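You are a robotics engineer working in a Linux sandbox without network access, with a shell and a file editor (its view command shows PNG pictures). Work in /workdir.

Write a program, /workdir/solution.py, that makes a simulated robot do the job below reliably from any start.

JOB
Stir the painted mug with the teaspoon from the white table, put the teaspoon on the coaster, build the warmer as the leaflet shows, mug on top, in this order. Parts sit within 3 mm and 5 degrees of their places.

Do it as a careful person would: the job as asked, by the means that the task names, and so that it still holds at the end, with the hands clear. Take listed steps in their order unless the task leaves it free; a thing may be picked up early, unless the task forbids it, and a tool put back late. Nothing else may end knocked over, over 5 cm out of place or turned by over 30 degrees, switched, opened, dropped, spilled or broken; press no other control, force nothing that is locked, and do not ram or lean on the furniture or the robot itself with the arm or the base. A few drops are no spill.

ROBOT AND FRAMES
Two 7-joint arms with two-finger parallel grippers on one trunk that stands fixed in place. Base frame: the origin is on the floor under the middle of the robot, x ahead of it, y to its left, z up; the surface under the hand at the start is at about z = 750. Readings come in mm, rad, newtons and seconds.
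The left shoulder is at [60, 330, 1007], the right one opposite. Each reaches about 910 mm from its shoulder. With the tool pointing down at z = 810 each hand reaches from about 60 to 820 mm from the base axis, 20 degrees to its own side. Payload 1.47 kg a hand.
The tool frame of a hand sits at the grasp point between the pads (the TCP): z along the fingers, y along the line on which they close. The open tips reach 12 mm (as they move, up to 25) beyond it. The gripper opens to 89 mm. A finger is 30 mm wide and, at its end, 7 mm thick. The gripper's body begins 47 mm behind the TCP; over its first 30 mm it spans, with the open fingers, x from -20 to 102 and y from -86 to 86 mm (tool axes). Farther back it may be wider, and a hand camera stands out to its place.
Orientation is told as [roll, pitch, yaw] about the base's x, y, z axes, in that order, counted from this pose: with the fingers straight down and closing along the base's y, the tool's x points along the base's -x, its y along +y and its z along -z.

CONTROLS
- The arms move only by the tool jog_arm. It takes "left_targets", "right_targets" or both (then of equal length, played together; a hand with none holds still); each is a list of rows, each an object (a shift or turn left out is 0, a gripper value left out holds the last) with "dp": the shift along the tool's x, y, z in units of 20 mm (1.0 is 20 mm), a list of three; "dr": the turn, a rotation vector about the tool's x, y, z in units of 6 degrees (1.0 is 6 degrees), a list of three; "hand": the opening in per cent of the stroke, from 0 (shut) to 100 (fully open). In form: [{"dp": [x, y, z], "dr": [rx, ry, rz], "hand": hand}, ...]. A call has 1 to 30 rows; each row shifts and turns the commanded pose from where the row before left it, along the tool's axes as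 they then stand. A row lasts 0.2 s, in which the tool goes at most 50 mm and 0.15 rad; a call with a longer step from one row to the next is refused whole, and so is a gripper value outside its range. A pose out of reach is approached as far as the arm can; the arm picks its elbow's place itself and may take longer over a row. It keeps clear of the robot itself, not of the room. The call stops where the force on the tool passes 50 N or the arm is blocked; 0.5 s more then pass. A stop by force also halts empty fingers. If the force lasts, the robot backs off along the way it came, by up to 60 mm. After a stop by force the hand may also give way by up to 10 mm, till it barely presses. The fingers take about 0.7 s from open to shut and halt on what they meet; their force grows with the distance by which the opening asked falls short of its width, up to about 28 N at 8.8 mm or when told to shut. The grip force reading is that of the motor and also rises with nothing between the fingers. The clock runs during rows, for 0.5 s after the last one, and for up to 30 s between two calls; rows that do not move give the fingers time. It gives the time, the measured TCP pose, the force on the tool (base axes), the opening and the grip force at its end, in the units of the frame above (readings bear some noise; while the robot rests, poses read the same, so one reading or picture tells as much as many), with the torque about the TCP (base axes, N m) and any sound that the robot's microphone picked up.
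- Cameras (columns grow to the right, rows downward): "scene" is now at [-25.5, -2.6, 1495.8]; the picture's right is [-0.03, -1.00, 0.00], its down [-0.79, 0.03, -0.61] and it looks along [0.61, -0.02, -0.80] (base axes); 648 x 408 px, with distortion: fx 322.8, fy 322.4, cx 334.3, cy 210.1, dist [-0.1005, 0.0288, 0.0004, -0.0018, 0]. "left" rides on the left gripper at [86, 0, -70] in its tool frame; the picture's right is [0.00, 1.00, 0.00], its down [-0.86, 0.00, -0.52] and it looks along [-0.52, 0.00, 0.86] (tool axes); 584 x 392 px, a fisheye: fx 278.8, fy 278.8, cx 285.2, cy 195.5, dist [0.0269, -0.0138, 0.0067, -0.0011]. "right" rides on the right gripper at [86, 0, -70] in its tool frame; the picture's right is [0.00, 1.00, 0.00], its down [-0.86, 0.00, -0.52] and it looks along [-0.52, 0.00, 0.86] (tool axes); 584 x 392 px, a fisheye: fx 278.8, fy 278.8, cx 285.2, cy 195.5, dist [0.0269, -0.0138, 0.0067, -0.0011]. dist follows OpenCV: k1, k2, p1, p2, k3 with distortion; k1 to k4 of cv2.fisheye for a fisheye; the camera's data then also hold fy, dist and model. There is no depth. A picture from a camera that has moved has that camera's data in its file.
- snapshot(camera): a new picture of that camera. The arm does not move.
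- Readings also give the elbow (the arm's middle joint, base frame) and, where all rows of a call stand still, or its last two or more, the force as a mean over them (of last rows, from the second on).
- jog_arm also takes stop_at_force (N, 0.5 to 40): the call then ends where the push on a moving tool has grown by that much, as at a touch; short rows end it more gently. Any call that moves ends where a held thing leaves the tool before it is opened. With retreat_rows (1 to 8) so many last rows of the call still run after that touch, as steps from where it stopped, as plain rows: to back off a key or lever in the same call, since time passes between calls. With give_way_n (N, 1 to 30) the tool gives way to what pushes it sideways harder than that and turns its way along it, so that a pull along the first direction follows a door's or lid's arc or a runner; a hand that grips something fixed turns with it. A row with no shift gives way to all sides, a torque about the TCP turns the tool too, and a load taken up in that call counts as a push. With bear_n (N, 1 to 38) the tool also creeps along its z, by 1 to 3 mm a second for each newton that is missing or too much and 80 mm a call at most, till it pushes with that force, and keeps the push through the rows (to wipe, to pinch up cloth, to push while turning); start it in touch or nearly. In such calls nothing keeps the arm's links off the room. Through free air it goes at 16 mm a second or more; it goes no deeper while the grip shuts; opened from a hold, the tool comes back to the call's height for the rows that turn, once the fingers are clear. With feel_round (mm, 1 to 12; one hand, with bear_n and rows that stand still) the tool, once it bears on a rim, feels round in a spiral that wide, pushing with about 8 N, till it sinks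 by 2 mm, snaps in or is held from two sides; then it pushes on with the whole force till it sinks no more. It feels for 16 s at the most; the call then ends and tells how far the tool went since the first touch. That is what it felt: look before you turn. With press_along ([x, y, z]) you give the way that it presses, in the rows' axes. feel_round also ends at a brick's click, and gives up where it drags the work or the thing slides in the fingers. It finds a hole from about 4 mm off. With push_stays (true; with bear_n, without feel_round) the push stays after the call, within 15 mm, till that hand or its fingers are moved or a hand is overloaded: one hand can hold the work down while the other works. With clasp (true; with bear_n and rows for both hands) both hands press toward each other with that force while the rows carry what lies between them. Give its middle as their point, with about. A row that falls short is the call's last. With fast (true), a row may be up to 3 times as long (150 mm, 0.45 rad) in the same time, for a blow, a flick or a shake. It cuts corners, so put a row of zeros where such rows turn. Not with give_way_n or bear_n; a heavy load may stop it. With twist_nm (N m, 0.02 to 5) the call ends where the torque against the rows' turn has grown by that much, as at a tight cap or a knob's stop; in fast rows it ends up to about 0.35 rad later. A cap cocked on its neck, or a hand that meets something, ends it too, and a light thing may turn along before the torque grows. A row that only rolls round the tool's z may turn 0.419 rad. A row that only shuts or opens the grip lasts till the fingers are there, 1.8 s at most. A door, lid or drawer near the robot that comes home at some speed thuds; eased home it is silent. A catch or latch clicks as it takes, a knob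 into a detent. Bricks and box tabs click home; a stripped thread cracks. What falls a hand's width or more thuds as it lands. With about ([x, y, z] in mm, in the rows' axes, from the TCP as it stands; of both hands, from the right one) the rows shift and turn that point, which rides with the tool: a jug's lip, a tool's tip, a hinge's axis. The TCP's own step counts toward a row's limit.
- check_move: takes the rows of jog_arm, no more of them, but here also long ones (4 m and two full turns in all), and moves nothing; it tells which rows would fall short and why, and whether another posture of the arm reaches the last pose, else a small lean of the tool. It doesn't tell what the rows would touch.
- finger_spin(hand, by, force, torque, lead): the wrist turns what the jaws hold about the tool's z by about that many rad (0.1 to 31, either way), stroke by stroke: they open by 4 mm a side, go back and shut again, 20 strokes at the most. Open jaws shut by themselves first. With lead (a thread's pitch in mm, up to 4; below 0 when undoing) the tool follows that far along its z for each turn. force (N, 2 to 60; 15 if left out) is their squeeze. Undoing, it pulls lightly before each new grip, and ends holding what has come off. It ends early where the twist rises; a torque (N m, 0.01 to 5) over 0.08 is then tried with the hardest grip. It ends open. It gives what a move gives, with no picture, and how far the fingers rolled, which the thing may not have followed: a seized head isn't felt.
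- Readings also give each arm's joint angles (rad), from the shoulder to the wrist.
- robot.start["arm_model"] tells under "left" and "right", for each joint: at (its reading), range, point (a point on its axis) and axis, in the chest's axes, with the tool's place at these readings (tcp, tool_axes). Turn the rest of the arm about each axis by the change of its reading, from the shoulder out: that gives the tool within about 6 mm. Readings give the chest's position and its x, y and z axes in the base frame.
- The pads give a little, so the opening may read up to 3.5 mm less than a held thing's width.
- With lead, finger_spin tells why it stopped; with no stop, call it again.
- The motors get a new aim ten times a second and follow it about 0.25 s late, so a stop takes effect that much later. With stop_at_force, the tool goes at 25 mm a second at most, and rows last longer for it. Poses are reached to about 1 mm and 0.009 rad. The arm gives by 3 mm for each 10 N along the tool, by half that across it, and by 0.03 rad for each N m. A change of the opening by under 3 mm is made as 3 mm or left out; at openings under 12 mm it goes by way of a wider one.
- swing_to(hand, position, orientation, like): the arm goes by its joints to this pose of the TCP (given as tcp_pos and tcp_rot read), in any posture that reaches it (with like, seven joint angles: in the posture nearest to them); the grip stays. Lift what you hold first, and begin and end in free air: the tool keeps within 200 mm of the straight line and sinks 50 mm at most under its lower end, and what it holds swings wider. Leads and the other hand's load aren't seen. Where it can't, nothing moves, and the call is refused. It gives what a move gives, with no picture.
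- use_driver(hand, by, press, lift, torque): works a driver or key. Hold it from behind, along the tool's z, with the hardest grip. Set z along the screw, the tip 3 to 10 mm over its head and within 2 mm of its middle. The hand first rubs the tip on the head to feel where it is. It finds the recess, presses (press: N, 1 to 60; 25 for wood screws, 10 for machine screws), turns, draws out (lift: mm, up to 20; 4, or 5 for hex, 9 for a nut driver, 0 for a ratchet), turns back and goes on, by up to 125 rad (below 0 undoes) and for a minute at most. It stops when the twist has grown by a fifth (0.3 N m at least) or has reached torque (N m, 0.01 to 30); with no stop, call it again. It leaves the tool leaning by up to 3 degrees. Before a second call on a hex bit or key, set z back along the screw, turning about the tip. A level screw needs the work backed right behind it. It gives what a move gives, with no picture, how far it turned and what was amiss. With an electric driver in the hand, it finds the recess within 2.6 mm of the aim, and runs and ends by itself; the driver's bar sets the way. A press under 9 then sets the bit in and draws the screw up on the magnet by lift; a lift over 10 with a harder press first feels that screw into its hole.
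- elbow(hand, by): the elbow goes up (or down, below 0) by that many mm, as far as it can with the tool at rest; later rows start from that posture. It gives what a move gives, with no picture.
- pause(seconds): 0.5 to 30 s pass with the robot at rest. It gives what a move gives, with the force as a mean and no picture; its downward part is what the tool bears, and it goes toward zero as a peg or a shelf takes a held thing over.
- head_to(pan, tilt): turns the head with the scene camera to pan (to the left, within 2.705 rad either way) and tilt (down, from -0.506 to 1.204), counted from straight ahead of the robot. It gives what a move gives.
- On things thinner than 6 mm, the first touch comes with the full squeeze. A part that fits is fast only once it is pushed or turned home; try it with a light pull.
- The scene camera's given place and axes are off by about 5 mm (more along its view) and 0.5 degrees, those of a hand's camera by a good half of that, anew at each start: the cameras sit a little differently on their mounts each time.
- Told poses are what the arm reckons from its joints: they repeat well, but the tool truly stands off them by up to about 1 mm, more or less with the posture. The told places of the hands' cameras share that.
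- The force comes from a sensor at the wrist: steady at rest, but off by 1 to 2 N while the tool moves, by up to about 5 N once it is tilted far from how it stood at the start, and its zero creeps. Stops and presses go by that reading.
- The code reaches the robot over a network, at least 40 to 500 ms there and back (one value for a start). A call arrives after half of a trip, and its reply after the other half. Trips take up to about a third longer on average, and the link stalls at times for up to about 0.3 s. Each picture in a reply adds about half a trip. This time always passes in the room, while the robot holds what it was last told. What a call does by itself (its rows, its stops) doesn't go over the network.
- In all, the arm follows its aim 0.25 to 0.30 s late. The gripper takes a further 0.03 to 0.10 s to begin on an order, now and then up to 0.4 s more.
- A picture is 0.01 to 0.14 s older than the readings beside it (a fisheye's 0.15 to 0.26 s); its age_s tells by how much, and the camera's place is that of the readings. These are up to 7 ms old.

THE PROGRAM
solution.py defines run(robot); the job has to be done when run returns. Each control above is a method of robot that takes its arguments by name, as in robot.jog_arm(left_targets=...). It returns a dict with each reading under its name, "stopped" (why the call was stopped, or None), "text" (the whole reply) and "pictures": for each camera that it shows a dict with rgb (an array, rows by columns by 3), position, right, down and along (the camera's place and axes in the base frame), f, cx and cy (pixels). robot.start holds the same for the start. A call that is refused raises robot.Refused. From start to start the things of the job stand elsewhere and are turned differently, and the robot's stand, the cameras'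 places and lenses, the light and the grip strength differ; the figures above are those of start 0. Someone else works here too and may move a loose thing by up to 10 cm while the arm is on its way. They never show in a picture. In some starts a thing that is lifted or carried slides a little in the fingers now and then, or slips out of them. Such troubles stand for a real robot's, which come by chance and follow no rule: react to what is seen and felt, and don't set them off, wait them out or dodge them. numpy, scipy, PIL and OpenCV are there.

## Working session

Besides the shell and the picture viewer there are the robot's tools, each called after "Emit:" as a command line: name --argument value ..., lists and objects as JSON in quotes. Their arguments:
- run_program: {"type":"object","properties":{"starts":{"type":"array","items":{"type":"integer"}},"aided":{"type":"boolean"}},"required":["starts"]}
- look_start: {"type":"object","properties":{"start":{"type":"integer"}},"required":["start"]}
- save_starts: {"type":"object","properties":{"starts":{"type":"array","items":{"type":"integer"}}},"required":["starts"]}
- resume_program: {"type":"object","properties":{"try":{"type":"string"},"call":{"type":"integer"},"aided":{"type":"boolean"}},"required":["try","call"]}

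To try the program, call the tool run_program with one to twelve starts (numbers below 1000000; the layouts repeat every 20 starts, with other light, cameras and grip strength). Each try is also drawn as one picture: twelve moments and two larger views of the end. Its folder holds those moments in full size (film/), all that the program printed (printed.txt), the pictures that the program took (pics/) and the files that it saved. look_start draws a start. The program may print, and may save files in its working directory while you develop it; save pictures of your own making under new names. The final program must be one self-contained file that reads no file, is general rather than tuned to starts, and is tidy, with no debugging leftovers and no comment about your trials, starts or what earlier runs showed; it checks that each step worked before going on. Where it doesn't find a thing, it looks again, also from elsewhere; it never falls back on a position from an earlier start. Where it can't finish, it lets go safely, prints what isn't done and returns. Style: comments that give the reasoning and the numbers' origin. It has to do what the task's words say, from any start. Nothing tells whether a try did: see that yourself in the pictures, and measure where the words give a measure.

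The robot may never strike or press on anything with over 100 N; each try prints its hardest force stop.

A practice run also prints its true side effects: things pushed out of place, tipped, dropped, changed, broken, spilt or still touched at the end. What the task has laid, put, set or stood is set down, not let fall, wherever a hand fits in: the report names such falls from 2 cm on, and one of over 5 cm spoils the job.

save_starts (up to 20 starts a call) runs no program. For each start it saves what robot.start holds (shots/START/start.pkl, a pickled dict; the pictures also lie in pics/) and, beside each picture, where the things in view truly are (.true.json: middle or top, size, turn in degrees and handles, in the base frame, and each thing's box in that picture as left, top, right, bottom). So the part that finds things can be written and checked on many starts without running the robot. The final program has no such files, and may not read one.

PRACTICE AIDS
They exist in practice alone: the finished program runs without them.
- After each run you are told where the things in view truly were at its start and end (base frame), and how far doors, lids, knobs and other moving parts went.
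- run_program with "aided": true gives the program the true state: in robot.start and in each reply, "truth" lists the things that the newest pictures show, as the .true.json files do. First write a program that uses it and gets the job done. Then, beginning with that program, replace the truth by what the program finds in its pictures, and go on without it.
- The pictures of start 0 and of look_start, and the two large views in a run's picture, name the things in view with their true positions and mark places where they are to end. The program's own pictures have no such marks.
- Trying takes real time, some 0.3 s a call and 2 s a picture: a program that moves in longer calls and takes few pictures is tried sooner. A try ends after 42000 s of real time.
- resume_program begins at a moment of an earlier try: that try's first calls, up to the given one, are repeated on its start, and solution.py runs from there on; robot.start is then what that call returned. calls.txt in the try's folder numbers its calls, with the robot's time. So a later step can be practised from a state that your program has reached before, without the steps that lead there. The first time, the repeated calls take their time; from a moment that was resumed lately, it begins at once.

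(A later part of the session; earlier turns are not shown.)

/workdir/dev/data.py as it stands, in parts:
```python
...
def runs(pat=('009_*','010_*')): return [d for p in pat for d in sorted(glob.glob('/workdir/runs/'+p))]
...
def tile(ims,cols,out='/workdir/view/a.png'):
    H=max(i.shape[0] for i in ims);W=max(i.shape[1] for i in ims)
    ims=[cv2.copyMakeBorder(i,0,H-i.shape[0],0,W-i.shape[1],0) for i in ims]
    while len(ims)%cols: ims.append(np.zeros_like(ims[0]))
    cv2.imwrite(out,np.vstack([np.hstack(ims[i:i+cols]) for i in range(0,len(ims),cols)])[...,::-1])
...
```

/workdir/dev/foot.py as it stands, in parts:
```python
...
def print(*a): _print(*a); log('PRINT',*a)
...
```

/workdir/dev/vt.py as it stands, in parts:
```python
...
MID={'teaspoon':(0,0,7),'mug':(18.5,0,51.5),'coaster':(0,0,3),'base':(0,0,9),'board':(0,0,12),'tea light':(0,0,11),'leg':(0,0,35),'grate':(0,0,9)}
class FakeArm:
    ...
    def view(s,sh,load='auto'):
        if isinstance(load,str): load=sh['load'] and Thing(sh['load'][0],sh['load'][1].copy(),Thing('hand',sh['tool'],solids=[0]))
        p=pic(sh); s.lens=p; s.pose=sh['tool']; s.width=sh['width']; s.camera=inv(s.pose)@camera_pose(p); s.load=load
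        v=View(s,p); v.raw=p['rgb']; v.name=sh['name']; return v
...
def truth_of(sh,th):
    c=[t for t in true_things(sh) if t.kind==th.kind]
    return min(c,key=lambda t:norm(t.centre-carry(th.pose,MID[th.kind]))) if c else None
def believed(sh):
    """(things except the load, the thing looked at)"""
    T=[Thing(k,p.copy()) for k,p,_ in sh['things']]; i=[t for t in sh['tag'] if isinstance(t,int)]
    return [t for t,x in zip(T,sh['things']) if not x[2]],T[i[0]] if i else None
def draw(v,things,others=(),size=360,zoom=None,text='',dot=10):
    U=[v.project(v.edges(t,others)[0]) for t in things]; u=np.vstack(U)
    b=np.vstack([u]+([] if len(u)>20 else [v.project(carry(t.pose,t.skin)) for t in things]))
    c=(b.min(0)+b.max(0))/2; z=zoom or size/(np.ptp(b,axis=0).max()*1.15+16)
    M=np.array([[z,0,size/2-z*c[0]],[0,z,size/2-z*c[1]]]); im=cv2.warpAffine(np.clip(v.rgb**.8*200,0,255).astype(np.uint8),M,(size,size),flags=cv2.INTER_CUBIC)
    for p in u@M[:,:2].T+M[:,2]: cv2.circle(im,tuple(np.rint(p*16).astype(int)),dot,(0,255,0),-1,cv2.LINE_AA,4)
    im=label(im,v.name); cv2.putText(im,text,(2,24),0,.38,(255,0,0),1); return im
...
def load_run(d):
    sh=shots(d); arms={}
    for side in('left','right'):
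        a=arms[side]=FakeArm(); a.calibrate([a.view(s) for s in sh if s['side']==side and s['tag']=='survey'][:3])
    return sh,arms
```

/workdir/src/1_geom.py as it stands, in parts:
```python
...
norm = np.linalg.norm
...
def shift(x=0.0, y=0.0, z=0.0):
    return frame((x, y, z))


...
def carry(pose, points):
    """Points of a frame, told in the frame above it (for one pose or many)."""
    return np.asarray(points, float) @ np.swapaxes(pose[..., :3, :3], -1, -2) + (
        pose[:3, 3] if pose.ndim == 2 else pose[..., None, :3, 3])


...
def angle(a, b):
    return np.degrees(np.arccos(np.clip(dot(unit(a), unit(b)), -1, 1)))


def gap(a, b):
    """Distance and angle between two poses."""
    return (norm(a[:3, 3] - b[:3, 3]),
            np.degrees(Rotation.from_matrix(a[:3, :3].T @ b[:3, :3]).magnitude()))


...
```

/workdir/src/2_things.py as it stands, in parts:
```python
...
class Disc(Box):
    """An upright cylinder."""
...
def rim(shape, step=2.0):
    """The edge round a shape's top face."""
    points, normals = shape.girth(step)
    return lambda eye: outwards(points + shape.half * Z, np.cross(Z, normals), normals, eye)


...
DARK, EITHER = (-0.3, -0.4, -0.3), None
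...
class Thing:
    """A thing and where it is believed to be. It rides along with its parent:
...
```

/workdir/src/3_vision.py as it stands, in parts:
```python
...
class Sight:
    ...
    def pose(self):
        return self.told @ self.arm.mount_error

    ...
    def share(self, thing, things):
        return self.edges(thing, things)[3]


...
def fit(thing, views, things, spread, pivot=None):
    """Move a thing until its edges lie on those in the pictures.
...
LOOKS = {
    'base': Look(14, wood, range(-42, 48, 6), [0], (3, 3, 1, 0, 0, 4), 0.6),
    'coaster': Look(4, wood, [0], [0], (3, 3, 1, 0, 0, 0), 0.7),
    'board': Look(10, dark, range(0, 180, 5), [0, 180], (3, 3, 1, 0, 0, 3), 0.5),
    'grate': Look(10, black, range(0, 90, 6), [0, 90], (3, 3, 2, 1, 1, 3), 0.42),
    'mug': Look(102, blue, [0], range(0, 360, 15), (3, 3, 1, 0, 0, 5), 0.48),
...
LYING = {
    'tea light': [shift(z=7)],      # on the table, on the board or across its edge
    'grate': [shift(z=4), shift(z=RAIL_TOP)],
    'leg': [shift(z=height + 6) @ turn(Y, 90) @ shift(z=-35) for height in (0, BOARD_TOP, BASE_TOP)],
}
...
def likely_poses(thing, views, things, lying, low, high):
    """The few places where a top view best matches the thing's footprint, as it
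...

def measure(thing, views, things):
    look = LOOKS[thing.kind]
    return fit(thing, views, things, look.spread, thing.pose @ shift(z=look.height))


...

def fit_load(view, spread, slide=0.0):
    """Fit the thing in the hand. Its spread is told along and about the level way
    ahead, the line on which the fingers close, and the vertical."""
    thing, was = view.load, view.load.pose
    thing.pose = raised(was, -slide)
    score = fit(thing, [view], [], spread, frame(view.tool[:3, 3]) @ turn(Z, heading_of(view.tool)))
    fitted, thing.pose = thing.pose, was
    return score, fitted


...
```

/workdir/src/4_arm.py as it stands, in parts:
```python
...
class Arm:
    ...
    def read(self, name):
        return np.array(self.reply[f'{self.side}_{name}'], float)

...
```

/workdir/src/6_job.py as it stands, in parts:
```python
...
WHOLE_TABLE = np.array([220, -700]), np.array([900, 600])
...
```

```bash
cd /workdir && cat dev/data.py; ls /tmp/*.py; cat /tmp/m1.py /tmp/g1.py /tmp/s1.py; dev/L 013 101 | grep -v '^ \.' | head -150
```

```text
import pickle,glob,os,cv2,numpy as np
NAMES={'teaspoon':'teaspoon','mug':'painted mug','coaster':'coaster','base':'warmer base','board':'warmer board','tea light':'tea light','leg':'warmer leg','grate':'warmer grate'}
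def runs(pat=('009_*','010_*')): return [d for p in pat for d in sorted(glob.glob('/workdir/runs/'+p))]
def shots(d):
    sh=pickle.load(open(d+'/shots.pkl','rb'))
    fs=[f for f in sorted(glob.glob(d+'/pics/*.png')) if 'scene' not in f and '/000_' not in f]
    for s,f in zip(sh,fs): s['file']=f; s['name']=d.split('/')[-1].replace('start','')+'/'+os.path.basename(f)[:5]
    return sh[:len(fs)]
def pic(s): return dict(s['pic'],rgb=cv2.imread(s['file'])[...,::-1].copy())
def tile(ims,cols,out='/workdir/view/a.png'):
    H=max(i.shape[0] for i in ims);W=max(i.shape[1] for i in ims)
    ims=[cv2.copyMakeBorder(i,0,H-i.shape[0],0,W-i.shape[1],0) for i in ims]
    while len(ims)%cols: ims.append(np.zeros_like(ims[0]))
    cv2.imwrite(out,np.vstack([np.hstack(ims[i:i+cols]) for i in range(0,len(ims),cols)])[...,::-1])
def label(im,t): im=np.ascontiguousarray(im); cv2.putText(im,t,(2,11),0,.38,(255,255,0),1); return im
/tmp/c1.py
/tmp/c2.py
/tmp/c3.py
/tmp/c4.py
/tmp/g1.py
/tmp/m1.py
/tmp/m2.py
/tmp/m3.py
/tmp/m4.py
/tmp/s1.py
/tmp/s2.py
/tmp/s3.py
exec(open('/workdir/dev/vt.py').read())
import re
ims=[]; seen=collections.Counter()
for d in runs([sys.argv[1]+'_*']):
    sh,arms=load_run(d); last=None
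    for l in open(d+'/log.txt'):
        m=re.search(r'snap (\d+)',l)
        if m: last=sh[int(m[1])]
        if l.startswith('MISS') and last['tag']!='survey':
            T,th=believed(last)
            if not l[5:].startswith(th.kind): continue
            seen[d,th.kind]+=1
            if seen[d,th.kind]>1: continue
            v=arms[last['side']].view(last); sc=measure(th,[v],T); ims.append(draw(v,[th],T,size=240,text='%.2f %s'%(sc,last['tag'][0]),dot=6))
tile(ims[:24],6)
exec(open('/workdir/dev/vt.py').read())
R=collections.defaultdict(list); SC=[]; _f=fit
def fit(*a): s=_f(*a); SC.append(s); return s
for d in runs():
    sh,arms=load_run(d); prev=None
    for s in sh:
        ok=s['tag'] in('over','close') and s['load'] and prev!=s['tag'] and s['load'][0] in sys.argv[1:]; prev=s['tag']
        if not ok: continue
        t=round((90-angle(s['tool'][:3,0],Z))/12)*12
        v=arms[s['side']].view(s); th=v.load; P=th.pose; tr=truth_of(s,th)
        if tr is None or norm(tr.centre-carry(P,MID[th.kind]))>1.8: continue
        for up in(0,5,12,18):
            if up>10 and th.kind in('tea light','grate') or up>5 and th.kind=='teaspoon': continue
            th.pose=raised(P,up); SC.clear(); check_grip(v); e=th.place-P[:3,3]
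            R[th.kind+(str(t) if th.kind=='leg' else ''),up].append((norm(e[:2]),abs(e[2]),gap(P,th.pose)[1],SC[0],max(SC[1:])))
for k in sorted(R):
    r=np.array(R[k]); print(k,len(r),'bad',((r[:,0]>1.5)|(r[:,1]>3)).sum(),'p90 xy,z,rot',np.percentile(r[:,:3],90,axis=0),'kept',np.percentile(r[:,3],[5,50,95]),'slid',np.percentile(r[:,4],[5,50]))
exec(open('/workdir/dev/vt.py').read())
kinds=sys.argv[1:]; R=collections.defaultdict(list); tm=collections.Counter()
for d in runs():
    sh,arms=load_run(d); S=[s for s in sh if s['tag']=='survey']; vs=[arms[s['side']].view(s) for s in S]
    TT={t.kind:t for s in S for t in true_things(s)[0]}
    for k in kinds:
        t0=time.time(); th=Thing(k); C=likely_poses(th,vs,list(TT.values()),shift(z=7*(k=='tea light')),(220,-700),(900,560)); out=[]
        for m,P in C:
            th.pose=P
            sc=measure(th,vs,[t for t in TT.values() if t.kind=='mug'!=k])
            e=norm((carry(th.pose,(0,0,11))-TT[k].centre) if k=='tea light' else th.place-TT[k].place); dy=bearing(th.pose[:3,0])-bearing(TT[k].pose[:3,0]); n={'base':4,'grate':2}.get(k,1); dy=wrap(dy*n)/n
            if k=='coaster': dy=0
            if k=='tea light': dy=angle(th.pose[:3,2],Z)-TT[k].tilt
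            out.append((e<6 and abs(dy)<8,m,sc,e,dy))
        key=lambda o:o[2]+o[1]/2
        g=max([o for o in out if o[0]] or [(0,0,0,99,99)],key=key); b=max([o for o in out if not o[0]] or [(0,0,0,0,0)],key=key)
        R[k].append([*g[1:],*b[1:3],key(g)-key(b)]); tm[k]+=time.time()-t0
        if key(g)<key(b)+(.2 if k=="teaspoon" else .04): print(d[-11:],k,np.array(g[1:]),np.array(b[1:]))
for k in kinds: r=np.array(R[k]); print(k,'%.1fs'%(tm[k]/len(r)),'min match/score',r[:,:2].min(0),'max err',abs(r[:,2:4]).max(0),'worst false',r[:,4:6].max(0),'margin',r[:,6].min().round(2))
LOC mug first 0.01 best 0.65 share 0.78 [443. 117. 751.2] moved 1810.1 148.6 err [1.2 -0.6 1.7] tilt 0/0 dyaw 0.4
LOC base first 0.01 best 0.93 share 1.00 [573.9 -46.7 751.3] moved 1843.5 12.9 err [0.9 0.3 1.3] tilt 0/0 dyaw -0.1
LOC coaster first 0.00 best 0.96 share 1.00 [578.8 -278.5 750.9] moved 1865.0 0.0 err [0.8 0.5 0.9] tilt 0/0
LOC board first 0.01 best 0.79 share 0.00 [581.1 255.3 751.2] moved 1862.7 0.6
LOC tea light first 0.05 best 0.94 share 0.00 [476.5 210.8 758.8] moved 1834.4 28.5 err [1.3 -0.8 0.5] tilt 28/26
LOC teaspoon first 0.03 best 0.83 share 1.00 [413.7 -47.8 751.6] moved 1800.4 72.3 err [0.7 0.2 1.6] tilt 0/0 dyaw 0.7
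PLAN teaspoon right -72 12
LOC teaspoon first 0.76 best 0.76 share 1.00 [413.3 -48.8 752.] moved 1.1 0.8 err [0.2 -0.7 2.] tilt 1/0 dyaw -0.0
LOC teaspoon first 0.65 best 0.65 share 1.00 [413. -49.8 751.3] moved 1.2 0.7 err [0. -1.8 1.3] tilt 0/0 dyaw -0.0
SLID teaspoon ['0.59', '0.77'] [-1.5 0.2 5.7] 2.0 ERR [0. -1. 6.6] tilt 14/11 dyaw -0.4
LOC mug first 0.70 best 0.91 share 0.83 [442.6 115.6 750.1] moved 1.8 0.9 err [0.6 -1.8 0.6] tilt 0/0 dyaw -0.5
grip teaspoon ['0.72', '0.74'] [0. 0. -0.] 0.0 ERR [4.5 -5. 1.5] tilt 90/87 dyaw 8.0
grip teaspoon ['0.66', '0.66'] [0. 0. 0.] 0.0 ERR [-0.1 -0.6 6.1] tilt 14/11 dyaw -0.4
LOC mug first 0.71 best 0.72 share 0.82 [442.1 115.9 749.7] moved 0.7 0.0 err [0.1 -1.5 0.2] tilt 0/0 dyaw -0.5
grip teaspoon ['0.62', '0.63'] [0. -0. 0.] 0.0 ERR [-0.4 0.3 6.6] tilt 2/1 dyaw -0.8
LOC coaster first 0.99 best 0.99 share 0.79 [578.4 -280.5 750.5] moved 2.1 0.0 err [0.4 -1.5 0.5] tilt 0/0
grip teaspoon ['0.67', '0.67'] [0. 0. 0.] 0.0 ERR [-0.7 0.5 6.8] tilt 0/2 dyaw -0.0
LOC coaster first 0.99 best 0.99 share 0.66 [578. -280.5 750.2] moved 0.5 0.0 err [0. -1.5 0.2] tilt 0/0
PUT teaspoon 1
LOC coaster first 0.98 best 0.98 share 0.87 [577. -281.2 750.1] moved 1.4 0.0 err [0. -2.2 0.1] tilt 0/0
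LOC teaspoon first 0.69 best 0.69 share 1.00 [576.8 -277.2 756.3] moved 2.2 0.1 err [-0.2 -2.1 0.3] tilt 0/6 dyaw -0.1
PLAN tea light right 221 -7
LOC tea light first 1.00 best 1.00 share 1.00 [476.5 210.4 759.7] moved 1.0 1.0 err [1.2 -1.2 1.3] tilt 29/26
LOC tea light first 0.86 best 0.86 share 0.96 [473.6 210.6 758.1] moved 3.4 5.2 err [-0.9 -1.2 0.2] tilt 24/26
grip tea light ['0.61', '0.90'] [0. -0. 0.] 0.0 err [-0.1 -0.1 -1.2] tilt 12/11
LOC base first 0.98 best 0.98 share 1.00 [573.3 -48.1 749.5] moved 2.4 0.1 err [0.3 -1.1 -0.5] tilt 0/0 dyaw -0.2
grip tea light ['0.71', '0.91'] [0. 0. 0.] 0.0 err [0.2 0.5 -0.9] tilt 0/1
LOC base first 0.92 best 0.92 share 0.63 [573.2 -48. 749.3] moved 0.2 0.0 err [0.2 -1. -0.7] tilt 0/0 dyaw -0.2
PUT tea light 1
LOC base first 0.98 best 0.98 share 0.87 [573.3 -48. 749.4] moved 0.2 0.0 err [0.3 -1. -0.6] tilt 0/0 dyaw -0.2
LOC tea light first 1.00 best 1.00 share 1.00 [574.7 -48.6 755.2] moved 2.4 0.9 err [-0.5 -1.6 1.2] tilt 1/0
PLAN leg left 91 0
PLAN leg left -74 48
LOC board first 0.82 best 0.82 share 0.70 [580. 254.4 750.6] moved 1.6 0.7 err [-0. -0.6 0.6] tilt 0/0 dyaw -0.1
LOC leg first 0.66 best 0.66 share 0.72 [492.1 296.7 759.1] moved 0.5 0.8 err [-0.2 -0.3 1.1] tilt 0/0
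LOC leg first 0.54 best 0.54 share 0.84 [493.1 295.4 759.1] moved 1.6 1.0 err [1.2 -2.1 1.1] tilt 1/0
grip leg ['0.68', '0.79'] [0. 0. 0.] 0.0 ERR [2.4 1.2 2.5] tilt 24/26
LOC base first 0.98 best 0.98 share 0.92 [573.1 -47.8 749.5] moved 0.2 0.2 err [0.1 -0.8 -0.5] tilt 0/0 dyaw -0.0
grip leg ['0.71', '0.80'] [-0. -0. -0.] 0.0 err [1.6 -0.2 2.3] tilt 0/2
grip leg ['0.72', '0.77'] [0. 0. 0.] 0.0 err [1.2 -0. 2.9] tilt 0/2
grip leg ['0.66', '0.75'] [0. 0. 0.] 0.0 err [1.2 0.4 3.1] tilt 0/2
grip leg ['0.64', '0.77'] [0. 0. 0.] 0.0 ERR [1.7 0.9 3.1] tilt 0/2
grip leg ['0.62', '0.83'] [0. 0. 0.] 0.0 err [1.6 0.5 3.1] tilt 0/2
SLID leg ['0.60', '0.78'] [0.1 0.1 -3.1] 0.4 err [0.8 0.6 -0.] tilt 0/2
grip leg ['0.77', '0.76'] [0. 0. 0.] 0.0 err [1.3 -0.1 0.1] tilt 0/2
grip leg ['0.72', '0.78'] [0. 0. 0.] 0.0 err [1.4 0.1 -0.7] tilt 0/2
grip leg ['0.76', '0.80'] [0. 0. 0.] 0.0 err [1.7 0.1 -0.6] tilt 0/2
grip leg ['0.84', '0.79'] [0. 0. 0.] 0.0 err [1.1 0.6 0.1] tilt 0/3
grip leg ['0.75', '0.83'] [0. -0. 0.] 0.0 err [1.4 0.9 -0.1] tilt 0/3
grip leg ['0.79', '0.78'] [0. 0. 0.] 0.0 err [1.4 0.7 -0.8] tilt 0/3
PRINT the leg does not go down into its place; trying again
grip leg ['0.88', '0.88'] [0. 0. 0.] 0.0 err [1. 0.3 -0.5] tilt 24/26
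LOC base first 0.97 best 0.97 share 0.92 [573.7 -48.1 749.9] moved 0.8 0.1 err [-0.3 -1.1 -0.1] tilt 0/0 dyaw -0.1
grip leg ['0.78', '0.84'] [0. -0. -0.] 0.0 err [1.8 0.3 -0.1] tilt 0/3
grip leg ['0.76', '0.80'] [-0. -0. -0.] 0.0 err [1.6 0.4 -0.4] tilt 0/3
grip leg ['0.78', '0.81'] [0. 0. 0.] 0.0 err [1.4 -0.2 -0.2] tilt 0/3
grip leg ['0.72', '0.75'] [0. -0. 0.] 0.0 err [1.6 0.7 -0.1] tilt 0/3
grip leg ['0.69', '0.75'] [-0. -0. -0.] 0.0 err [1.8 0.1 -0.7] tilt 0/3
grip leg ['0.73', '0.75'] [0. -0. 0.] 0.0 err [2. -0. -0.3] tilt 0/3
grip leg ['0.81', '0.84'] [0. -0. -0.] 0.0 err [1.8 -0. -0.4] tilt 0/3
grip leg ['0.79', '0.83'] [0. -0. 0.] 0.0 err [1.9 0.4 -0.4] tilt 0/3
grip leg ['0.81', '0.81'] [-0. -0. -0.] 0.0 err [1.1 -0.3 -0.6] tilt 0/3
grip leg ['0.81', '0.81'] [0. 0. 0.] 0.0 err [1.4 -0.2 -0.2] tilt 0/3
grip leg ['0.80', '0.83'] [0. 0. 0.] 0.0 err [1.4 -0. -0.2] tilt 0/3
grip leg ['0.78', '0.76'] [0. 0. 0.] 0.0 err [0.9 -0.3 -0.5] tilt 0/3
PRINT the leg does not go down into its place; trying again
grip leg ['0.90', '0.88'] [-0. -0. 0.] 0.0 err [0.7 0.3 -0.9] tilt 24/27
LOC base first 0.97 best 0.97 share 0.92 [574.5 -48.3 750.4] moved 0.8 0.0 err [-0.5 -0.3 0.4] tilt 0/0 dyaw -0.1
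grip leg ['0.72', '0.80'] [0. 0. 0.] 0.0 err [1.5 0.9 -0.6] tilt 0/3
grip leg ['0.79', '0.75'] [-0. -0. -0.] 0.0 err [1.7 0.7 -0.3] tilt 0/3
grip leg ['0.75', '0.74'] [0. -0. -0.] 0.0 err [1.7 0.6 -0.9] tilt 0/3
grip leg ['0.79', '0.85'] [-0. -0. -0.] 0.0 err [1.6 0.8 -0.4] tilt 0/3
grip leg ['0.77', '0.82'] [-0. -0. -0.] 0.0 err [1.4 0.3 -0.2] tilt 0/3
grip leg ['0.70', '0.79'] [-0. -0. -0.] 0.0 err [1.7 0.3 -0.2] tilt 0/3
grip leg ['0.81', '0.78'] [-0. 0. -0.] 0.0 err [2. -0.2 -1.1] tilt 0/3
grip leg ['0.79', '0.80'] [0. -0. 0.] 0.0 err [1.5 0.7 -0.7] tilt 0/3
grip leg ['0.77', '0.79'] [-0. 0. -0.] 0.0 err [1.5 0.7 -0.9] tilt 0/3
grip leg ['0.80', '0.77'] [0. -0. 0.] 0.0 err [1.2 0.3 -0.8] tilt 0/3
grip leg ['0.79', '0.82'] [0. 0. 0.] 0.0 err [1.1 0.3 -0.3] tilt 0/3
grip leg ['0.85', '0.84'] [0. 0. 0.] 0.0 err [1.4 0.3 -0.1] tilt 0/3
PRINT the leg does not go down into its place; trying again
grip leg ['0.87', '0.90'] [0. 0. 0.] 0.0 err [0.7 0.5 -0.7] tilt 24/27
LOC base first 0.97 best 0.97 share 0.92 [575.3 -48.7 750.1] moved 0.9 0.1 err [0.3 -0.7 0.1] tilt 0/0 dyaw -0.2
grip leg ['0.79', '0.83'] [-0. -0. 0.] 0.0 err [1.7 0.5 -0.4] tilt 0/3
grip leg ['0.69', '0.80'] [0. -0. 0.] 0.0 err [1.6 0.5 -0.3] tilt 0/3
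grip leg ['0.71', '0.81'] [0. 0. 0.] 0.0 err [1.4 0.6 -1.3] tilt 0/3
grip leg ['0.81', '0.81'] [-0. 0. 0.] 0.0 err [1.4 0.1 -1.2] tilt 0/3
grip leg ['0.82', '0.83'] [0. 0. 0.] 0.0 err [1.7 0.6 -0.8] tilt 0/3
grip leg ['0.82', '0.74'] [0. 0. 0.] 0.0 err [1.8 0.3 -0.5] tilt 0/3
grip leg ['0.79', '0.86'] [0. 0. 0.] 0.0 err [1.7 0.5 -1.2] tilt 0/3
grip leg ['0.76', '0.81'] [-0. -0. 0.] 0.0 err [1.4 0.9 -1.2] tilt 0/3
grip leg ['0.81', '0.77'] [0. -0. 0.] 0.0 err [1.8 0.5 -0.6] tilt 0/3
grip leg ['0.80', '0.81'] [0. 0. 0.] 0.0 err [1.8 0.2 -1.1] tilt 0/3
grip leg ['0.75', '0.81'] [0. 0. 0.] 0.0 err [1.6 0.2 -0.4] tilt 0/3
grip leg ['0.77', '0.83'] [-0. 0. -0.] 0.0 err [1.7 -0. -1.2] tilt 0/3
PRINT the leg does not go down into its place; trying again
grip leg ['0.85', '0.87'] [0. 0. 0.] 0.0 err [1.1 0.3 -1.6] tilt 24/27
LOC base first 0.97 best 0.97 share 0.92 [575.7 -49.3 750.2] moved 0.7 0.0 err [-0.3 -0.3 0.2] tilt 0/0 dyaw -0.2
grip leg ['0.72', '0.81'] [0. 0. 0.] 0.0 err [1.7 0.3 -1.] tilt 0/3
grip leg ['0.79', '0.74'] [0. 0. 0.] 0.0 err [1.7 0.2 -0.8] tilt 0/3
grip leg ['0.80', '0.77'] [0. 0. 0.] 0.0 err [2. 0.1 -0.6] tilt 0/3
grip leg ['0.77', '0.80'] [0. 0. 0.] 0.0 err [1.5 -0. -0.8] tilt 0/3
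grip leg ['0.80', '0.78'] [0. 0. 0.] 0.0 err [1.9 0.2 -0.7] tilt 0/3
grip leg ['0.76', '0.79'] [0. 0. 0.] 0.0 err [1.9 -0. -1.1] tilt 0/3
grip leg ['0.75', '0.80'] [0. 0. 0.] 0.0 err [1.3 0.4 -0.6] tilt 0/3
grip leg ['0.81', '0.80'] [0. 0. 0.] 0.0 err [1.9 -0.1 -1.3] tilt 0/3
grip leg ['0.75', '0.82'] [0. -0. 0.] 0.0 err [1.7 0.5 -0.5] tilt 0/3
grip leg ['0.78', '0.77'] [0. 0. 0.] 0.0 err [2. 0.5 -1.3] tilt 0/3
grip leg ['0.74', '0.82'] [0. 0. 0.] 0.0 err [1.6 0.8 -1.2] tilt 0/4
grip leg ['0.81', '0.81'] [0. 0. 0.] 0.0 err [1.5 0.3 -0.4] tilt 0/4
PUT leg 12
LOC base first 0.98 best 0.98 share 0.62 [575.5 -49.7 750.2] moved 0.5 0.6 err [0.5 -0.7 0.2] tilt 0/0 dyaw 0.2
LOC leg first 0.83 best 0.83 share 0.75 [626.6 -83. 754.1] moved 0.4 0.8 err [0.5 -0.3 0.1] tilt 0/0
PLAN leg right 15 24
LOC board first 0.82 best 0.82 share 0.67 [581.4 253.9 749.6] moved 1.8 0.2 err [1.4 -1.1 -0.4] tilt 0/0 dyaw 0.2
LOC leg first 0.53 best 0.53 share 0.74 [490.8 260. 758.5] moved 2.8 0.6 err [-1.5 -1.2 0.5] tilt 1/0
LOC leg first 0.70 best 0.70 share 0.73 [492.3 260.3 758.2] moved 1.6 0.7 err [0.4 -0.8 0.2] tilt 0/0
grip leg ['0.50', '0.72'] [0. 0. 0.] 0.0 err [-0.4 1. 0.4] tilt 12/12
LOC base first 0.95 best 0.95 share 0.78 [575.5 -49.4 749.8] moved 0.4 0.2 err [0.5 -0.4 -0.2] tilt 0/0 dyaw 0.0
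grip leg ['0.72', '0.78'] [0. 0. 0.] 0.0 err [0.4 1.2 0.1] tilt 0/0
LOC base first 0.98 best 0.98 share 0.69 [575.3 -49.4 749.6] moved 0.3 0.0 err [0.3 -0.4 -0.4] tilt 0/0 dyaw 0.1
PRINT the right arm fell short; trying again
grip leg ['0.64', '0.68'] [-0. 0. 0.] 0.0 err [0.7 -1.1 -0.4] tilt 24/24
LOC base first 0.98 best 0.98 share 0.77 [574.6 -50.9 749.4] moved 1.7 0.1 err [0.6 -0.9 -0.6] tilt 0/0 dyaw -0.0
grip leg ['0.59', '0.63'] [-0. 0. 0.] 0.0 err [0.9 -0.6 0.5] tilt 0/0
LOC base first 0.96 best 0.96 share 0.45 [575.2 -50.9 749.3] moved 0.6 0.1 err [1.2 -0.9 -0.7] tilt 0/0 dyaw 0.1
PRINT the right arm fell short; trying again
grip leg ['0.46', '0.57'] [0. -0. 0.] 0.0 err [-0.9 0.1 0.] tilt 24/24
LOC base first 0.90 best 0.90 share 0.81 [572.4 -51.3 749.4] moved 2.5 0.6 err [-0.6 -1.3 -0.6] tilt 0/0 dyaw -0.6
grip leg ['0.60', '0.62'] [0. -0. -0.] 0.0 err [-1.5 0.3 0.1] tilt 0/0
LOC base first 0.98 best 0.98 share 0.60 [572.2 -50.5 748.8] moved 1.0 0.1 err [-0.8 -0.5 -1.2] tilt 0/0 dyaw -0.5
PUT leg 1
LOC base first 0.98 best 0.98 share 0.49 [572.6 -51.2 749.6] moved 0.6 0.3 err [-0.4 -0.2 -0.4] tilt 0/0 dyaw -0.2
LOC leg first 0.70 best 0.70 share 0.86 [538.1 -100.5 753.4] moved 2.0 1.8 err [-0.2 0.6 -0.6] tilt 2/0
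PLAN leg left -90 12
LOC board first 0.83 best 0.83 share 0.64 [579.6 254.5 750.] moved 1.9 0.2 err [-0.4 -0.5 0.] tilt 0/0 dyaw -0.1
MISS leg first 0.34 best 0.34 share 0.75 [531.7 296.5 758.] moved 0.0 0.0 err [-0.3 -0.5 0.] tilt 0/0
LOC board first 0.84 best 0.84 share 0.69 [579.7 254.3 750.1] moved 0.2 0.0 err [-0.3 -0.7 0.1] tilt 0/0 dyaw -0.0
MISS leg first 0.30 best 0.30 share 0.84 [531.8 296.3 758.1] moved 0.0 0.0 err [-0.2 -0.7 0.1] tilt 0/0
LOC board first 0.87 best 0.87 share 0.74 [579.8 254.2 750.2] moved 0.2 0.1 err [-0.2 -0.8 0.2] tilt 0/0 dyaw -0.1
LOC leg first 0.48 best 0.48 share 0.72 [532. 294.4 758.] moved 1.9 1.1 err [-0.1 -1.9 0.] tilt 1/0
LOC leg first 0.58 best 0.58 share 0.72 [531.1 295. 758.1] moved 1.1 0.6 err [-0.7 -1.2 0.1] tilt 1/0
grip leg ['0.58', '0.69'] [0. -0. 0.] 0.0 err [0.4 -0.5 0.8] tilt 12/13
LOC base first 0.96 best 0.96 share 0.69 [572.3 -51.6 749.8] moved 0.6 0.2 err [-0.7 -0.6 -0.2] tilt 0/0 dyaw -0.0
grip leg ['0.67', '0.66'] [-0. -0. 0.] 0.0 err [0. -0.6 0.2] tilt 0/1
LOC base first 0.97 best 0.97 share 0.59 [572.4 -51.3 749.7] moved 0.3 0.0 err [-0.6 -0.3 -0.3] tilt 0/0 dyaw 0.0
SLID leg ['0.51', '0.89'] [-1. 3. -2.4] 3.2 err [-0.6 0.1 -2.] tilt 3/4
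LOC base first 0.96 best 0.96 share 0.56 [572.3 -51.5 749.2] moved 0.5 0.0 err [-0.7 -0.5 -0.8] tilt 0/0 dyaw -0.0
grip leg ['0.90', '0.92'] [0. 0. 0.] 0.0 err [-0.4 -0.2 -2.2] tilt 0/1
LOC base first 0.97 best 0.97 share 0.54 [572.3 -51.4 749.3] moved 0.2 0.0 err [-0.7 -0.4 -0.7] tilt 0/0 dyaw -0.0
```

```bash
cd /workdir && python3 - <<'E'
import re
p='src/3_vision.py'; s=open(p).read()
a=s.index('def measure('); b=s.index('def fit_load(')
s=s[:a]+'''def measure(thing, views, things, known=True):
    """Fit a thing. One picture tells its height and tilt badly, so these stay close to what is known."""
    look = LOOKS[thing.kind]
    spread = np.minimum(look.spread, (3, 3, 1, 2, 2, 5)) if known else look.spread
    return fit(thing, views, things, spread, thing.pose @ shift(z=look.height))


def locate(thing, views, things, guesses=()):
    """Fit a thing where it was and from each guess (likelihood, pose); keep the best, if any is good."""
    was, found = thing.pose, []
    for likelihood, guess in [(1.0, was), *guesses]:
        thing.pose = guess
        score = measure(thing, views, things, guess is was)
        if score > LOOKS[thing.kind].least:
            # Hidden edges count as much as wrong ones, which score about 0.25.
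            seen = max(view.share(thing, things) for view in views)
            found.append(((score - 0.25) * seen + likelihood / 2, thing.pose))
    thing.pose = max(found, key=lambda pair: pair[0])[1] if found else was
    return bool(found)


'''+s[b:]
open(p,'w').write(s)
E
cat > /tmp/e1.py <<'E'
exec(open('/workdir/dev/vt.py').read())
R=collections.defaultdict(list)
LOOKS['leg']=LOOKS['leg']._replace(spread=(1,1,.5,0,0,0))
for d in runs(['013_*']):
    sh,arms=load_run(d); cnt=collections.Counter()
    for s in sh:
        if s['tag']=='survey': continue
        T,th=believed(s)
        if th is None or th.kind not in sys.argv[1:]: continue
        key=(th.kind,s['tag'][0],[t for t in s['tag'] if t in('take','bring','put','place','stir')][0]); i=[t for t in s['tag'] if isinstance(t,int)][0]
        cnt[key,i]+=1
        if cnt[key,i]>2: continue
        tr=truth_of(s,th)
        if tr is None: continue
        e0=carry(th.pose,MID[th.kind])-tr.centre
        if norm(e0)>6: continue
        v=arms[s['side']].view(s); P=th.pose; sc=measure(th,[v],T); e=carry(th.pose,MID[th.kind])-tr.centre; shr=v.share(th,T)
        f=[]
        for dx,dy in((16,9),(-16,9),(0,-18)): th.pose=shift(dx,dy)@P; x=measure(th,[v],T); f.append(x if gap(P,th.pose)[0]>6 else 0)
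        R[key].append((sc,norm(e0[:2]),norm(e[:2]),abs(e[2]),shr,max(f)))
for k in sorted(R):
    r=np.array(R[k]); print(k,len(r),'score',np.percentile(r[:,0],[0,10,50]),'xy0',np.percentile(r[:,1],[50,90]),'xy',np.percentile(r[:,2],[50,90,100]),'z',np.percentile(r[:,3],[90]),'share',r[:,4].min().round(2),'false',np.percentile(r[:,5],[50,90,100]))
E
python3 /tmp/e1.py leg 'tea light' mug grate teaspoon board base coaster
```

```text
('base', 'inspect', 'bring') 13 score [0.91 0.92 0.96] xy0 [1.37 2.04] xy [1.11 1.69 1.77] z [1.06] share 0.87 false [0.33 0.35 0.36]
('base', 'last_look', 'put') 14 score [0.75 0.81 0.93] xy0 [0.91 1.64] xy [1.15 1.46 1.51] z [1.19] share 0.15 false [0.34 0.38 0.38]
('coaster', 'inspect', 'bring') 8 score [0.98 0.98 0.99] xy0 [1.88 2.24] xy [0.85 1.3  1.49] z [0.97] share 0.78 false [0.07 0.08 0.08]
('coaster', 'last_look', 'put') 8 score [0.96 0.97 0.99] xy0 [0.75 1.54] xy [0.68 1.09 1.21] z [1.29] share 0.64 false [0.07 0.09 0.1 ]
('grate', 'inspect', 'bring') 1 score [0.69 0.69 0.69] xy0 [0.64 0.64] xy [0.5 0.5 0.5] z [0.09] share 0.6 false [0.52 0.52 0.52]
('grate', 'inspect', 'place') 1 score [0.73 0.73 0.73] xy0 [1.88 1.88] xy [0.29 0.29 0.29] z [0.8] share 0.94 false [0.29 0.29 0.29]
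('grate', 'inspect', 'take') 1 score [0.74 0.74 0.74] xy0 [0.37 0.37] xy [0.41 0.41 0.41] z [0.96] share 1.0 false [0.3 0.3 0.3]
('grate', 'last_look', 'put') 1 score [0.69 0.69 0.69] xy0 [0.53 0.53] xy [0.72 0.72 0.72] z [0.12] share 0.35 false [0.33 0.33 0.33]
('grate', 'last_look', 'take') 1 score [0.73 0.73 0.73] xy0 [1.02 1.02] xy [1.09 1.09 1.09] z [0.85] share 0.93 false [0.38 0.38 0.38]
('leg', 'inspect', 'place') 13 score [0.61 0.72 0.8 ] xy0 [1.11 1.72] xy [0.62 1.06 1.4 ] z [0.82] share 0.69 false [0.18 0.29 0.39]
('leg', 'inspect', 'take') 32 score [0.6  0.66 0.84] xy0 [0.99 1.89] xy [0.87 1.56 2.06] z [1.58] share 0.7 false [0.17 0.27 0.39]
('leg', 'last_look', 'take') 19 score [0.36 0.39 0.77] xy0 [1.33 2.16] xy [0.69 1.85 2.98] z [1.22] share 0.7 false [0.18 0.26 0.32]
('mug', 'inspect', 'bring') 9 score [0.8  0.8  0.84] xy0 [1.22 1.45] xy [0.83 1.21 1.9 ] z [1.15] share 0.65 false [0.15 0.21 0.21]
('mug', 'inspect', 'place') 1 score [0.87 0.87 0.87] xy0 [1.17 1.17] xy [0.83 0.83 0.83] z [0.] share 1.0 false [0.12 0.12 0.12]
('mug', 'inspect', 'stir') 5 score [0.82 0.84 0.86] xy0 [1.15 1.71] xy [0.83 1.07 1.07] z [0.98] share 0.69 false [0.17 0.22 0.26]
('mug', 'inspect', 'take') 1 score [0.9 0.9 0.9] xy0 [1.47 1.47] xy [1.84 1.84 1.84] z [0.37] share 1.0 false [0.11 0.11 0.11]
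('mug', 'last_look', 'stir') 6 score [0.   0.   0.53] xy0 [1.11 1.7 ] xy [1.52 3.16 4.19] z [1.8] share 0.0 false [0.06 0.19 0.2 ]
('mug', 'last_look', 'take') 1 score [0.85 0.85 0.85] xy0 [0.87 0.87] xy [1.28 1.28 1.28] z [0.14] share 1.0 false [0.14 0.14 0.14]
('tea light', 'inspect', 'place') 7 score [1. 1. 1.] xy0 [2.05 2.35] xy [0.84 1.39 1.5 ] z [0.72] share 1.0 false [0.16 0.23 0.24]
('tea light', 'inspect', 'take') 10 score [0.89 0.89 0.99] xy0 [1.47 1.72] xy [1.09 1.78 2.8 ] z [3.03] share 1.0 false [0.17 0.23 0.26]
('tea light', 'last_look', 'take') 9 score [0.67 0.68 0.91] xy0 [1.77 2.72] xy [1.57 3.49 3.78] z [2.99] share 0.98 false [0.25 0.66 0.8 ]
('teaspoon', 'inspect', 'place') 8 score [0.68 0.69 0.72] xy0 [1.26 2.27] xy [1.75 2.36 2.98] z [2.63] share 1.0 false [0.5  0.58 0.62]
('teaspoon', 'inspect', 'take') 8 score [0.53 0.61 0.7 ] xy0 [1.35 2.1 ] xy [1.37 2.27 2.87] z [1.69] share 1.0 false [0.45 0.51 0.52]
('teaspoon', 'last_look', 'take') 8 score [0.63 0.67 0.72] xy0 [1.34 2.19] xy [1.28 2.46 2.99] z [2.05] share 1.0 false [0.4  0.43 0.44]
```

```bash
cd /workdir; cat > /tmp/e2.py <<'E'
exec(open('/workdir/dev/vt.py').read())
ims=[]
for d in runs(['013_*']):
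    sh,arms=load_run(d); S=[s for s in sh if s['tag']=='survey'][:6]; vs=[arms[s['side']].view(s) for s in S]
    th=Thing('tea light'); T0,_=believed(sh[6]); T0=[t for t in T0 if t.kind!='tea light']
    locate(th,vs,T0,likely_poses(th,vs,T0,LYING['tea light'][0],*WHOLE_TABLE)); views=[]; n=0
    for s in sh:
        if s['tag']=='survey' or 'take' not in s['tag']: continue
        T,t=believed(s)
        if t is None or t.kind!='tea light': continue
        tr=truth_of(s,th); er=lambda:'%s %.0f/%d'%((carry(th.pose,MID[th.kind])-tr.centre).round(1),angle(th.pose[:3,2],Z),tr.tilt)
        if not views: print(d[-3:],er(),end=' | ')
        views.append(arms[s['side']].view(s)); sc=measure(th,views,T0); print('%.2f'%sc,er(),end=' | '); ims.append(draw(views[-1],[th],T0,size=250,dot=6))
        if len(views)==2: break
    print()
tile(ims,4)
E
python3 /tmp/e2.py
```

```text
100 [-0.1  1.4 -1.2] 1/0 | 0.99 [ 0.4  0.9 -0.8] 1/0 | 0.84 [0.5 0.9 0.2] 1/0 | 
101 [ 1.7 -0.2 -0.6] 29/26 | 0.99 [ 1.4 -0.4 -0.8] 30/26 | 0.88 [ 1.6 -0.7 -1.2] 29/26 | 
103 [-0.8 -0.7  2.2] 2/0 | 1.00 [-0.8  0.5  2.4] 2/0 | 0.92 [-0.8  1.6  0.8] 3/0 | 
105 [ 1.2 -0.1 -1.6] 21/22 | 0.98 [-0.7  0.2 -1. ] 20/22 | 0.94 [-0.3  0.  -0.2] 18/22 | 
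109 [-0.1 -1.   2.7] 2/0 | 0.91 [-0.7 -0.5  1.9] 1/0 | 0.94 [-0.7  0.1  0.5] 3/0 | 
111 [ 1.4 -0.2  0.9] 20/23 | 1.00 [ 0.4 -1.5  0.8] 20/23 | 0.96 [ 0.3 -1.4 -0. ] 20/23 | 
112 [ 0.7  1.2 -3.2] 1/0 | 0.98 [-0.8 -1.1 -3. ] 1/0 | 0.91 [-0.8 -0.9 -2.1] 2/0 | 
114 [ 0.3 -0.6  0.7] 2/0 | 0.95 [-1.  -0.3  0.1] 1/0 | 0.96 [-1.1  0.1 -0.6] 3/0 | 
```

View /workdir/view/a.png

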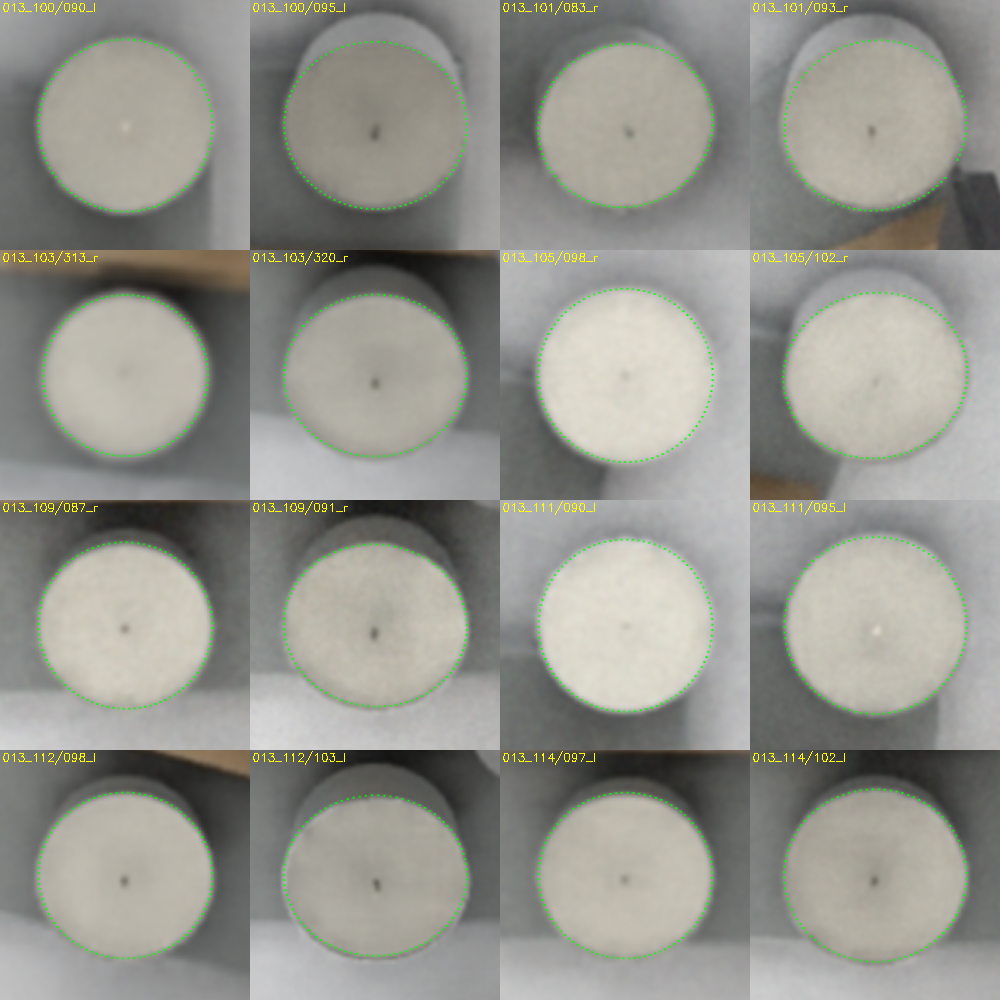

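```bash
cd /workdir && grep -l -i "left the\|leaves\|slipped" runs/0*/log.txt; for f in $(grep -l -i "left the\|leaves\|slipped" runs/0*/log.txt); do grep -i -B4 -A3 "left the\|leaves\|slipped" $f | cut -c1-330 | head -14; echo; done; ls runs/009_start5/pics | tail -8; ls runs/005_start0/pics
```

```text
runs/009_start5/log.txt
runs/010_start9/log.txt
held lifted teaspoon world [0.6 0.1 0.2] tool [-0.6 -0.1 -0.1] tilt 1 0 yaw 15.0 15
GOAL teaspoon 0.7 -40 82
   . 69.3 r 50 [668.9 -39.8 993.1] F [-0.1  0.2 -0.7] w 8.8 j [ 86. -69.  68. 121.]
SLID over teaspoon world [ 2.3 -2.6  1.8] tool [2.2 0.5 3.1] tilt 90 90 yaw -50.0 131
   . 73.2 r 24 [667.1 -38.1 917.1] F [ 0.   0.4 -0.2] w 0.0 j [ 85. -68.  67. 128.] stopped in row 16 (right hand): the held thing left the tool
TROUBLE the teaspoon slipped out of the fingers
[('teaspoon', [697.0, -57.0, 818.0], 114), ('painted mug', [689.0, -70.0, 801.0], 0), ('coaster', [527.0, -376.0, 753.0], 0), ('warmer base', [621.0, -225.0, 759.0], 0), ('warmer leg', [592.0, 147.0, 793.0], 0), ('warmer leg', [632.0, 147.0, 793.0], 0), ('warmer leg', [592.0, 111.0, 793.0], 0), ('warmer leg', [632.0, 111.0, 793.
[('teaspoon', [697.0, -56.0, 818.0], 114), ('painted mug', [689.0, -70.0, 801.0], 0), ('coaster', [527.0, -376.0, 753.0], 0), ('warmer base', [621.0, -225.0, 759.0], 0), ('warmer leg', [592.0, 147.0, 793.0], 0), ('warmer leg', [632.0, 147.0, 793.0], 0), ('warmer leg', [592.0, 111.0, 793.0], 0), ('warmer leg', [632.0, 111.0, 793.
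[('teaspoon', [697.0, -55.0, 818.0], 115), ('painted mug', [689.0, -70.0, 801.0], 0), ('coaster', [527.0, -376.0, 753.0], 0), ('warmer base', [621.0, -225.0, 759.0], 0), ('warmer leg', [592.0, 147.0, 793.0], 0), ('warmer leg', [632.0, 147.0, 793.0], 0), ('warmer leg', [592.0, 111.0, 793.0], 0), ('warmer leg', [632.0, 111.0, 793.

held gripped teaspoon world [0. 0. 0.] tool [0. 0. 0.] tilt 0 0 yaw 103.0 103
   . 74 55.3 r 6 [ 411.1 -233.4  804.2] F [ 0.6  0.7 -0.9] T [0.02, 0.08, 0.05] w 8.0 j [ 143.   48.   53. -142.]
held lifted teaspoon world [0.  0.2 0.1] tool [0.2 0.  0. ] tilt 0 0 yaw 103.0 103
GOAL teaspoon 0.1 254 -44
   . 78 57.5 r 49 [ 410.2 -233.3  904.5] F [ 0.6  1.  -0.7] T [0.0, 0.08, 0.05] w 0.0 j [ 141.   36.   64. -127.] stopped in row 5 (right hand): the held thing left the tool
TROUBLE the teaspoon slipped out of the fingers
   . 82 61.1 r 4 [ 409.8 -233.5  974.4] F [ 0.7  0.8 -0.4] T [0.0, 0.09, 0.04] w 89.0 j [ 135.   32.   73. -119.]
MOVED teaspoon [ 402.1 -201.1  875.2] [409.0, -232.0, 757.0] 97.0 18 tag dropped
[('teaspoon', [409.0, -232.0, 757.0], 97.0, 18), ('painted mug', [568.0, -61.0, 801.0], 164.0, 0), ('coaster', [578.0, -456.0, 753.0], 78.0, 0), ('warmer base', [562.0, -254.0, 759.0], 37.0, 0), ('warmer leg', [492.0, 147.0, 793.0], -90.0, 0), ('warmer leg', [532.0, 147.0, 793.0], -90.0, 0), ('warmer leg', [492.0, 111.0, 793.0],

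052_right.json
052_right.png
055_left.json
055_left.png
056_right.json
056_right.png
057_scene.json
057_scene.png
000_left.json
000_left.png
000_right.json
000_right.png
000_scene.json
000_scene.png
004_left.json
004_left.png
007_right.json
007_right.png
014_right.json
014_right.png
017_right.json
017_right.png
019_right.json
019_right.png
020_left.json
020_left.png
025_right.json
025_right.png
027_left.json
027_left.png
029_left.json
029_left.png
034_left.json
034_left.png
036_left.json
036_left.png
039_left.json
039_left.png
042_left.json
042_left.png
045_left.json
045_left.png
048_left.json
048_left.png
051_left.json
051_left.png
054_left.json
054_left.png
057_left.json
057_left.png
060_left.json
060_left.png
063_left.json
063_left.png
066_left.json
066_left.png
069_left.json
069_left.png
074_right.json
074_right.png
077_right.json
077_right.png
080_right.json
080_right.png
082_left.json
082_left.png
```

```bash
cd /workdir && cat > /tmp/e3.py <<'E'
exec(open('/workdir/dev/vt.py').read())
ims=[]
for d in runs(['013_*']):
    sh,arms=load_run(d)
    for s in sh:
        if s['tag']=='survey' or s['tag'][0]!='inspect': continue
        T,t=believed(s)
        if t.kind!='mug': continue
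        v=arms[s['side']].view(s); measure(t,[v],T); t.edges=[(rim(Disc(37,(0,75)),6),DARK)]; ims.append(draw(v,[t],size=200,dot=6))
import json
for n in ('027','039','051','060','069'):
    im=cv2.imread(f'/workdir/runs/005_start0/pics/{n}_left.png')[...,::-1]; ims.append(cv2.resize(im[40:280,170:410],(200,200)))
tile(ims,7)
E
python3 /tmp/e3.py
```

```text
(no output)
```

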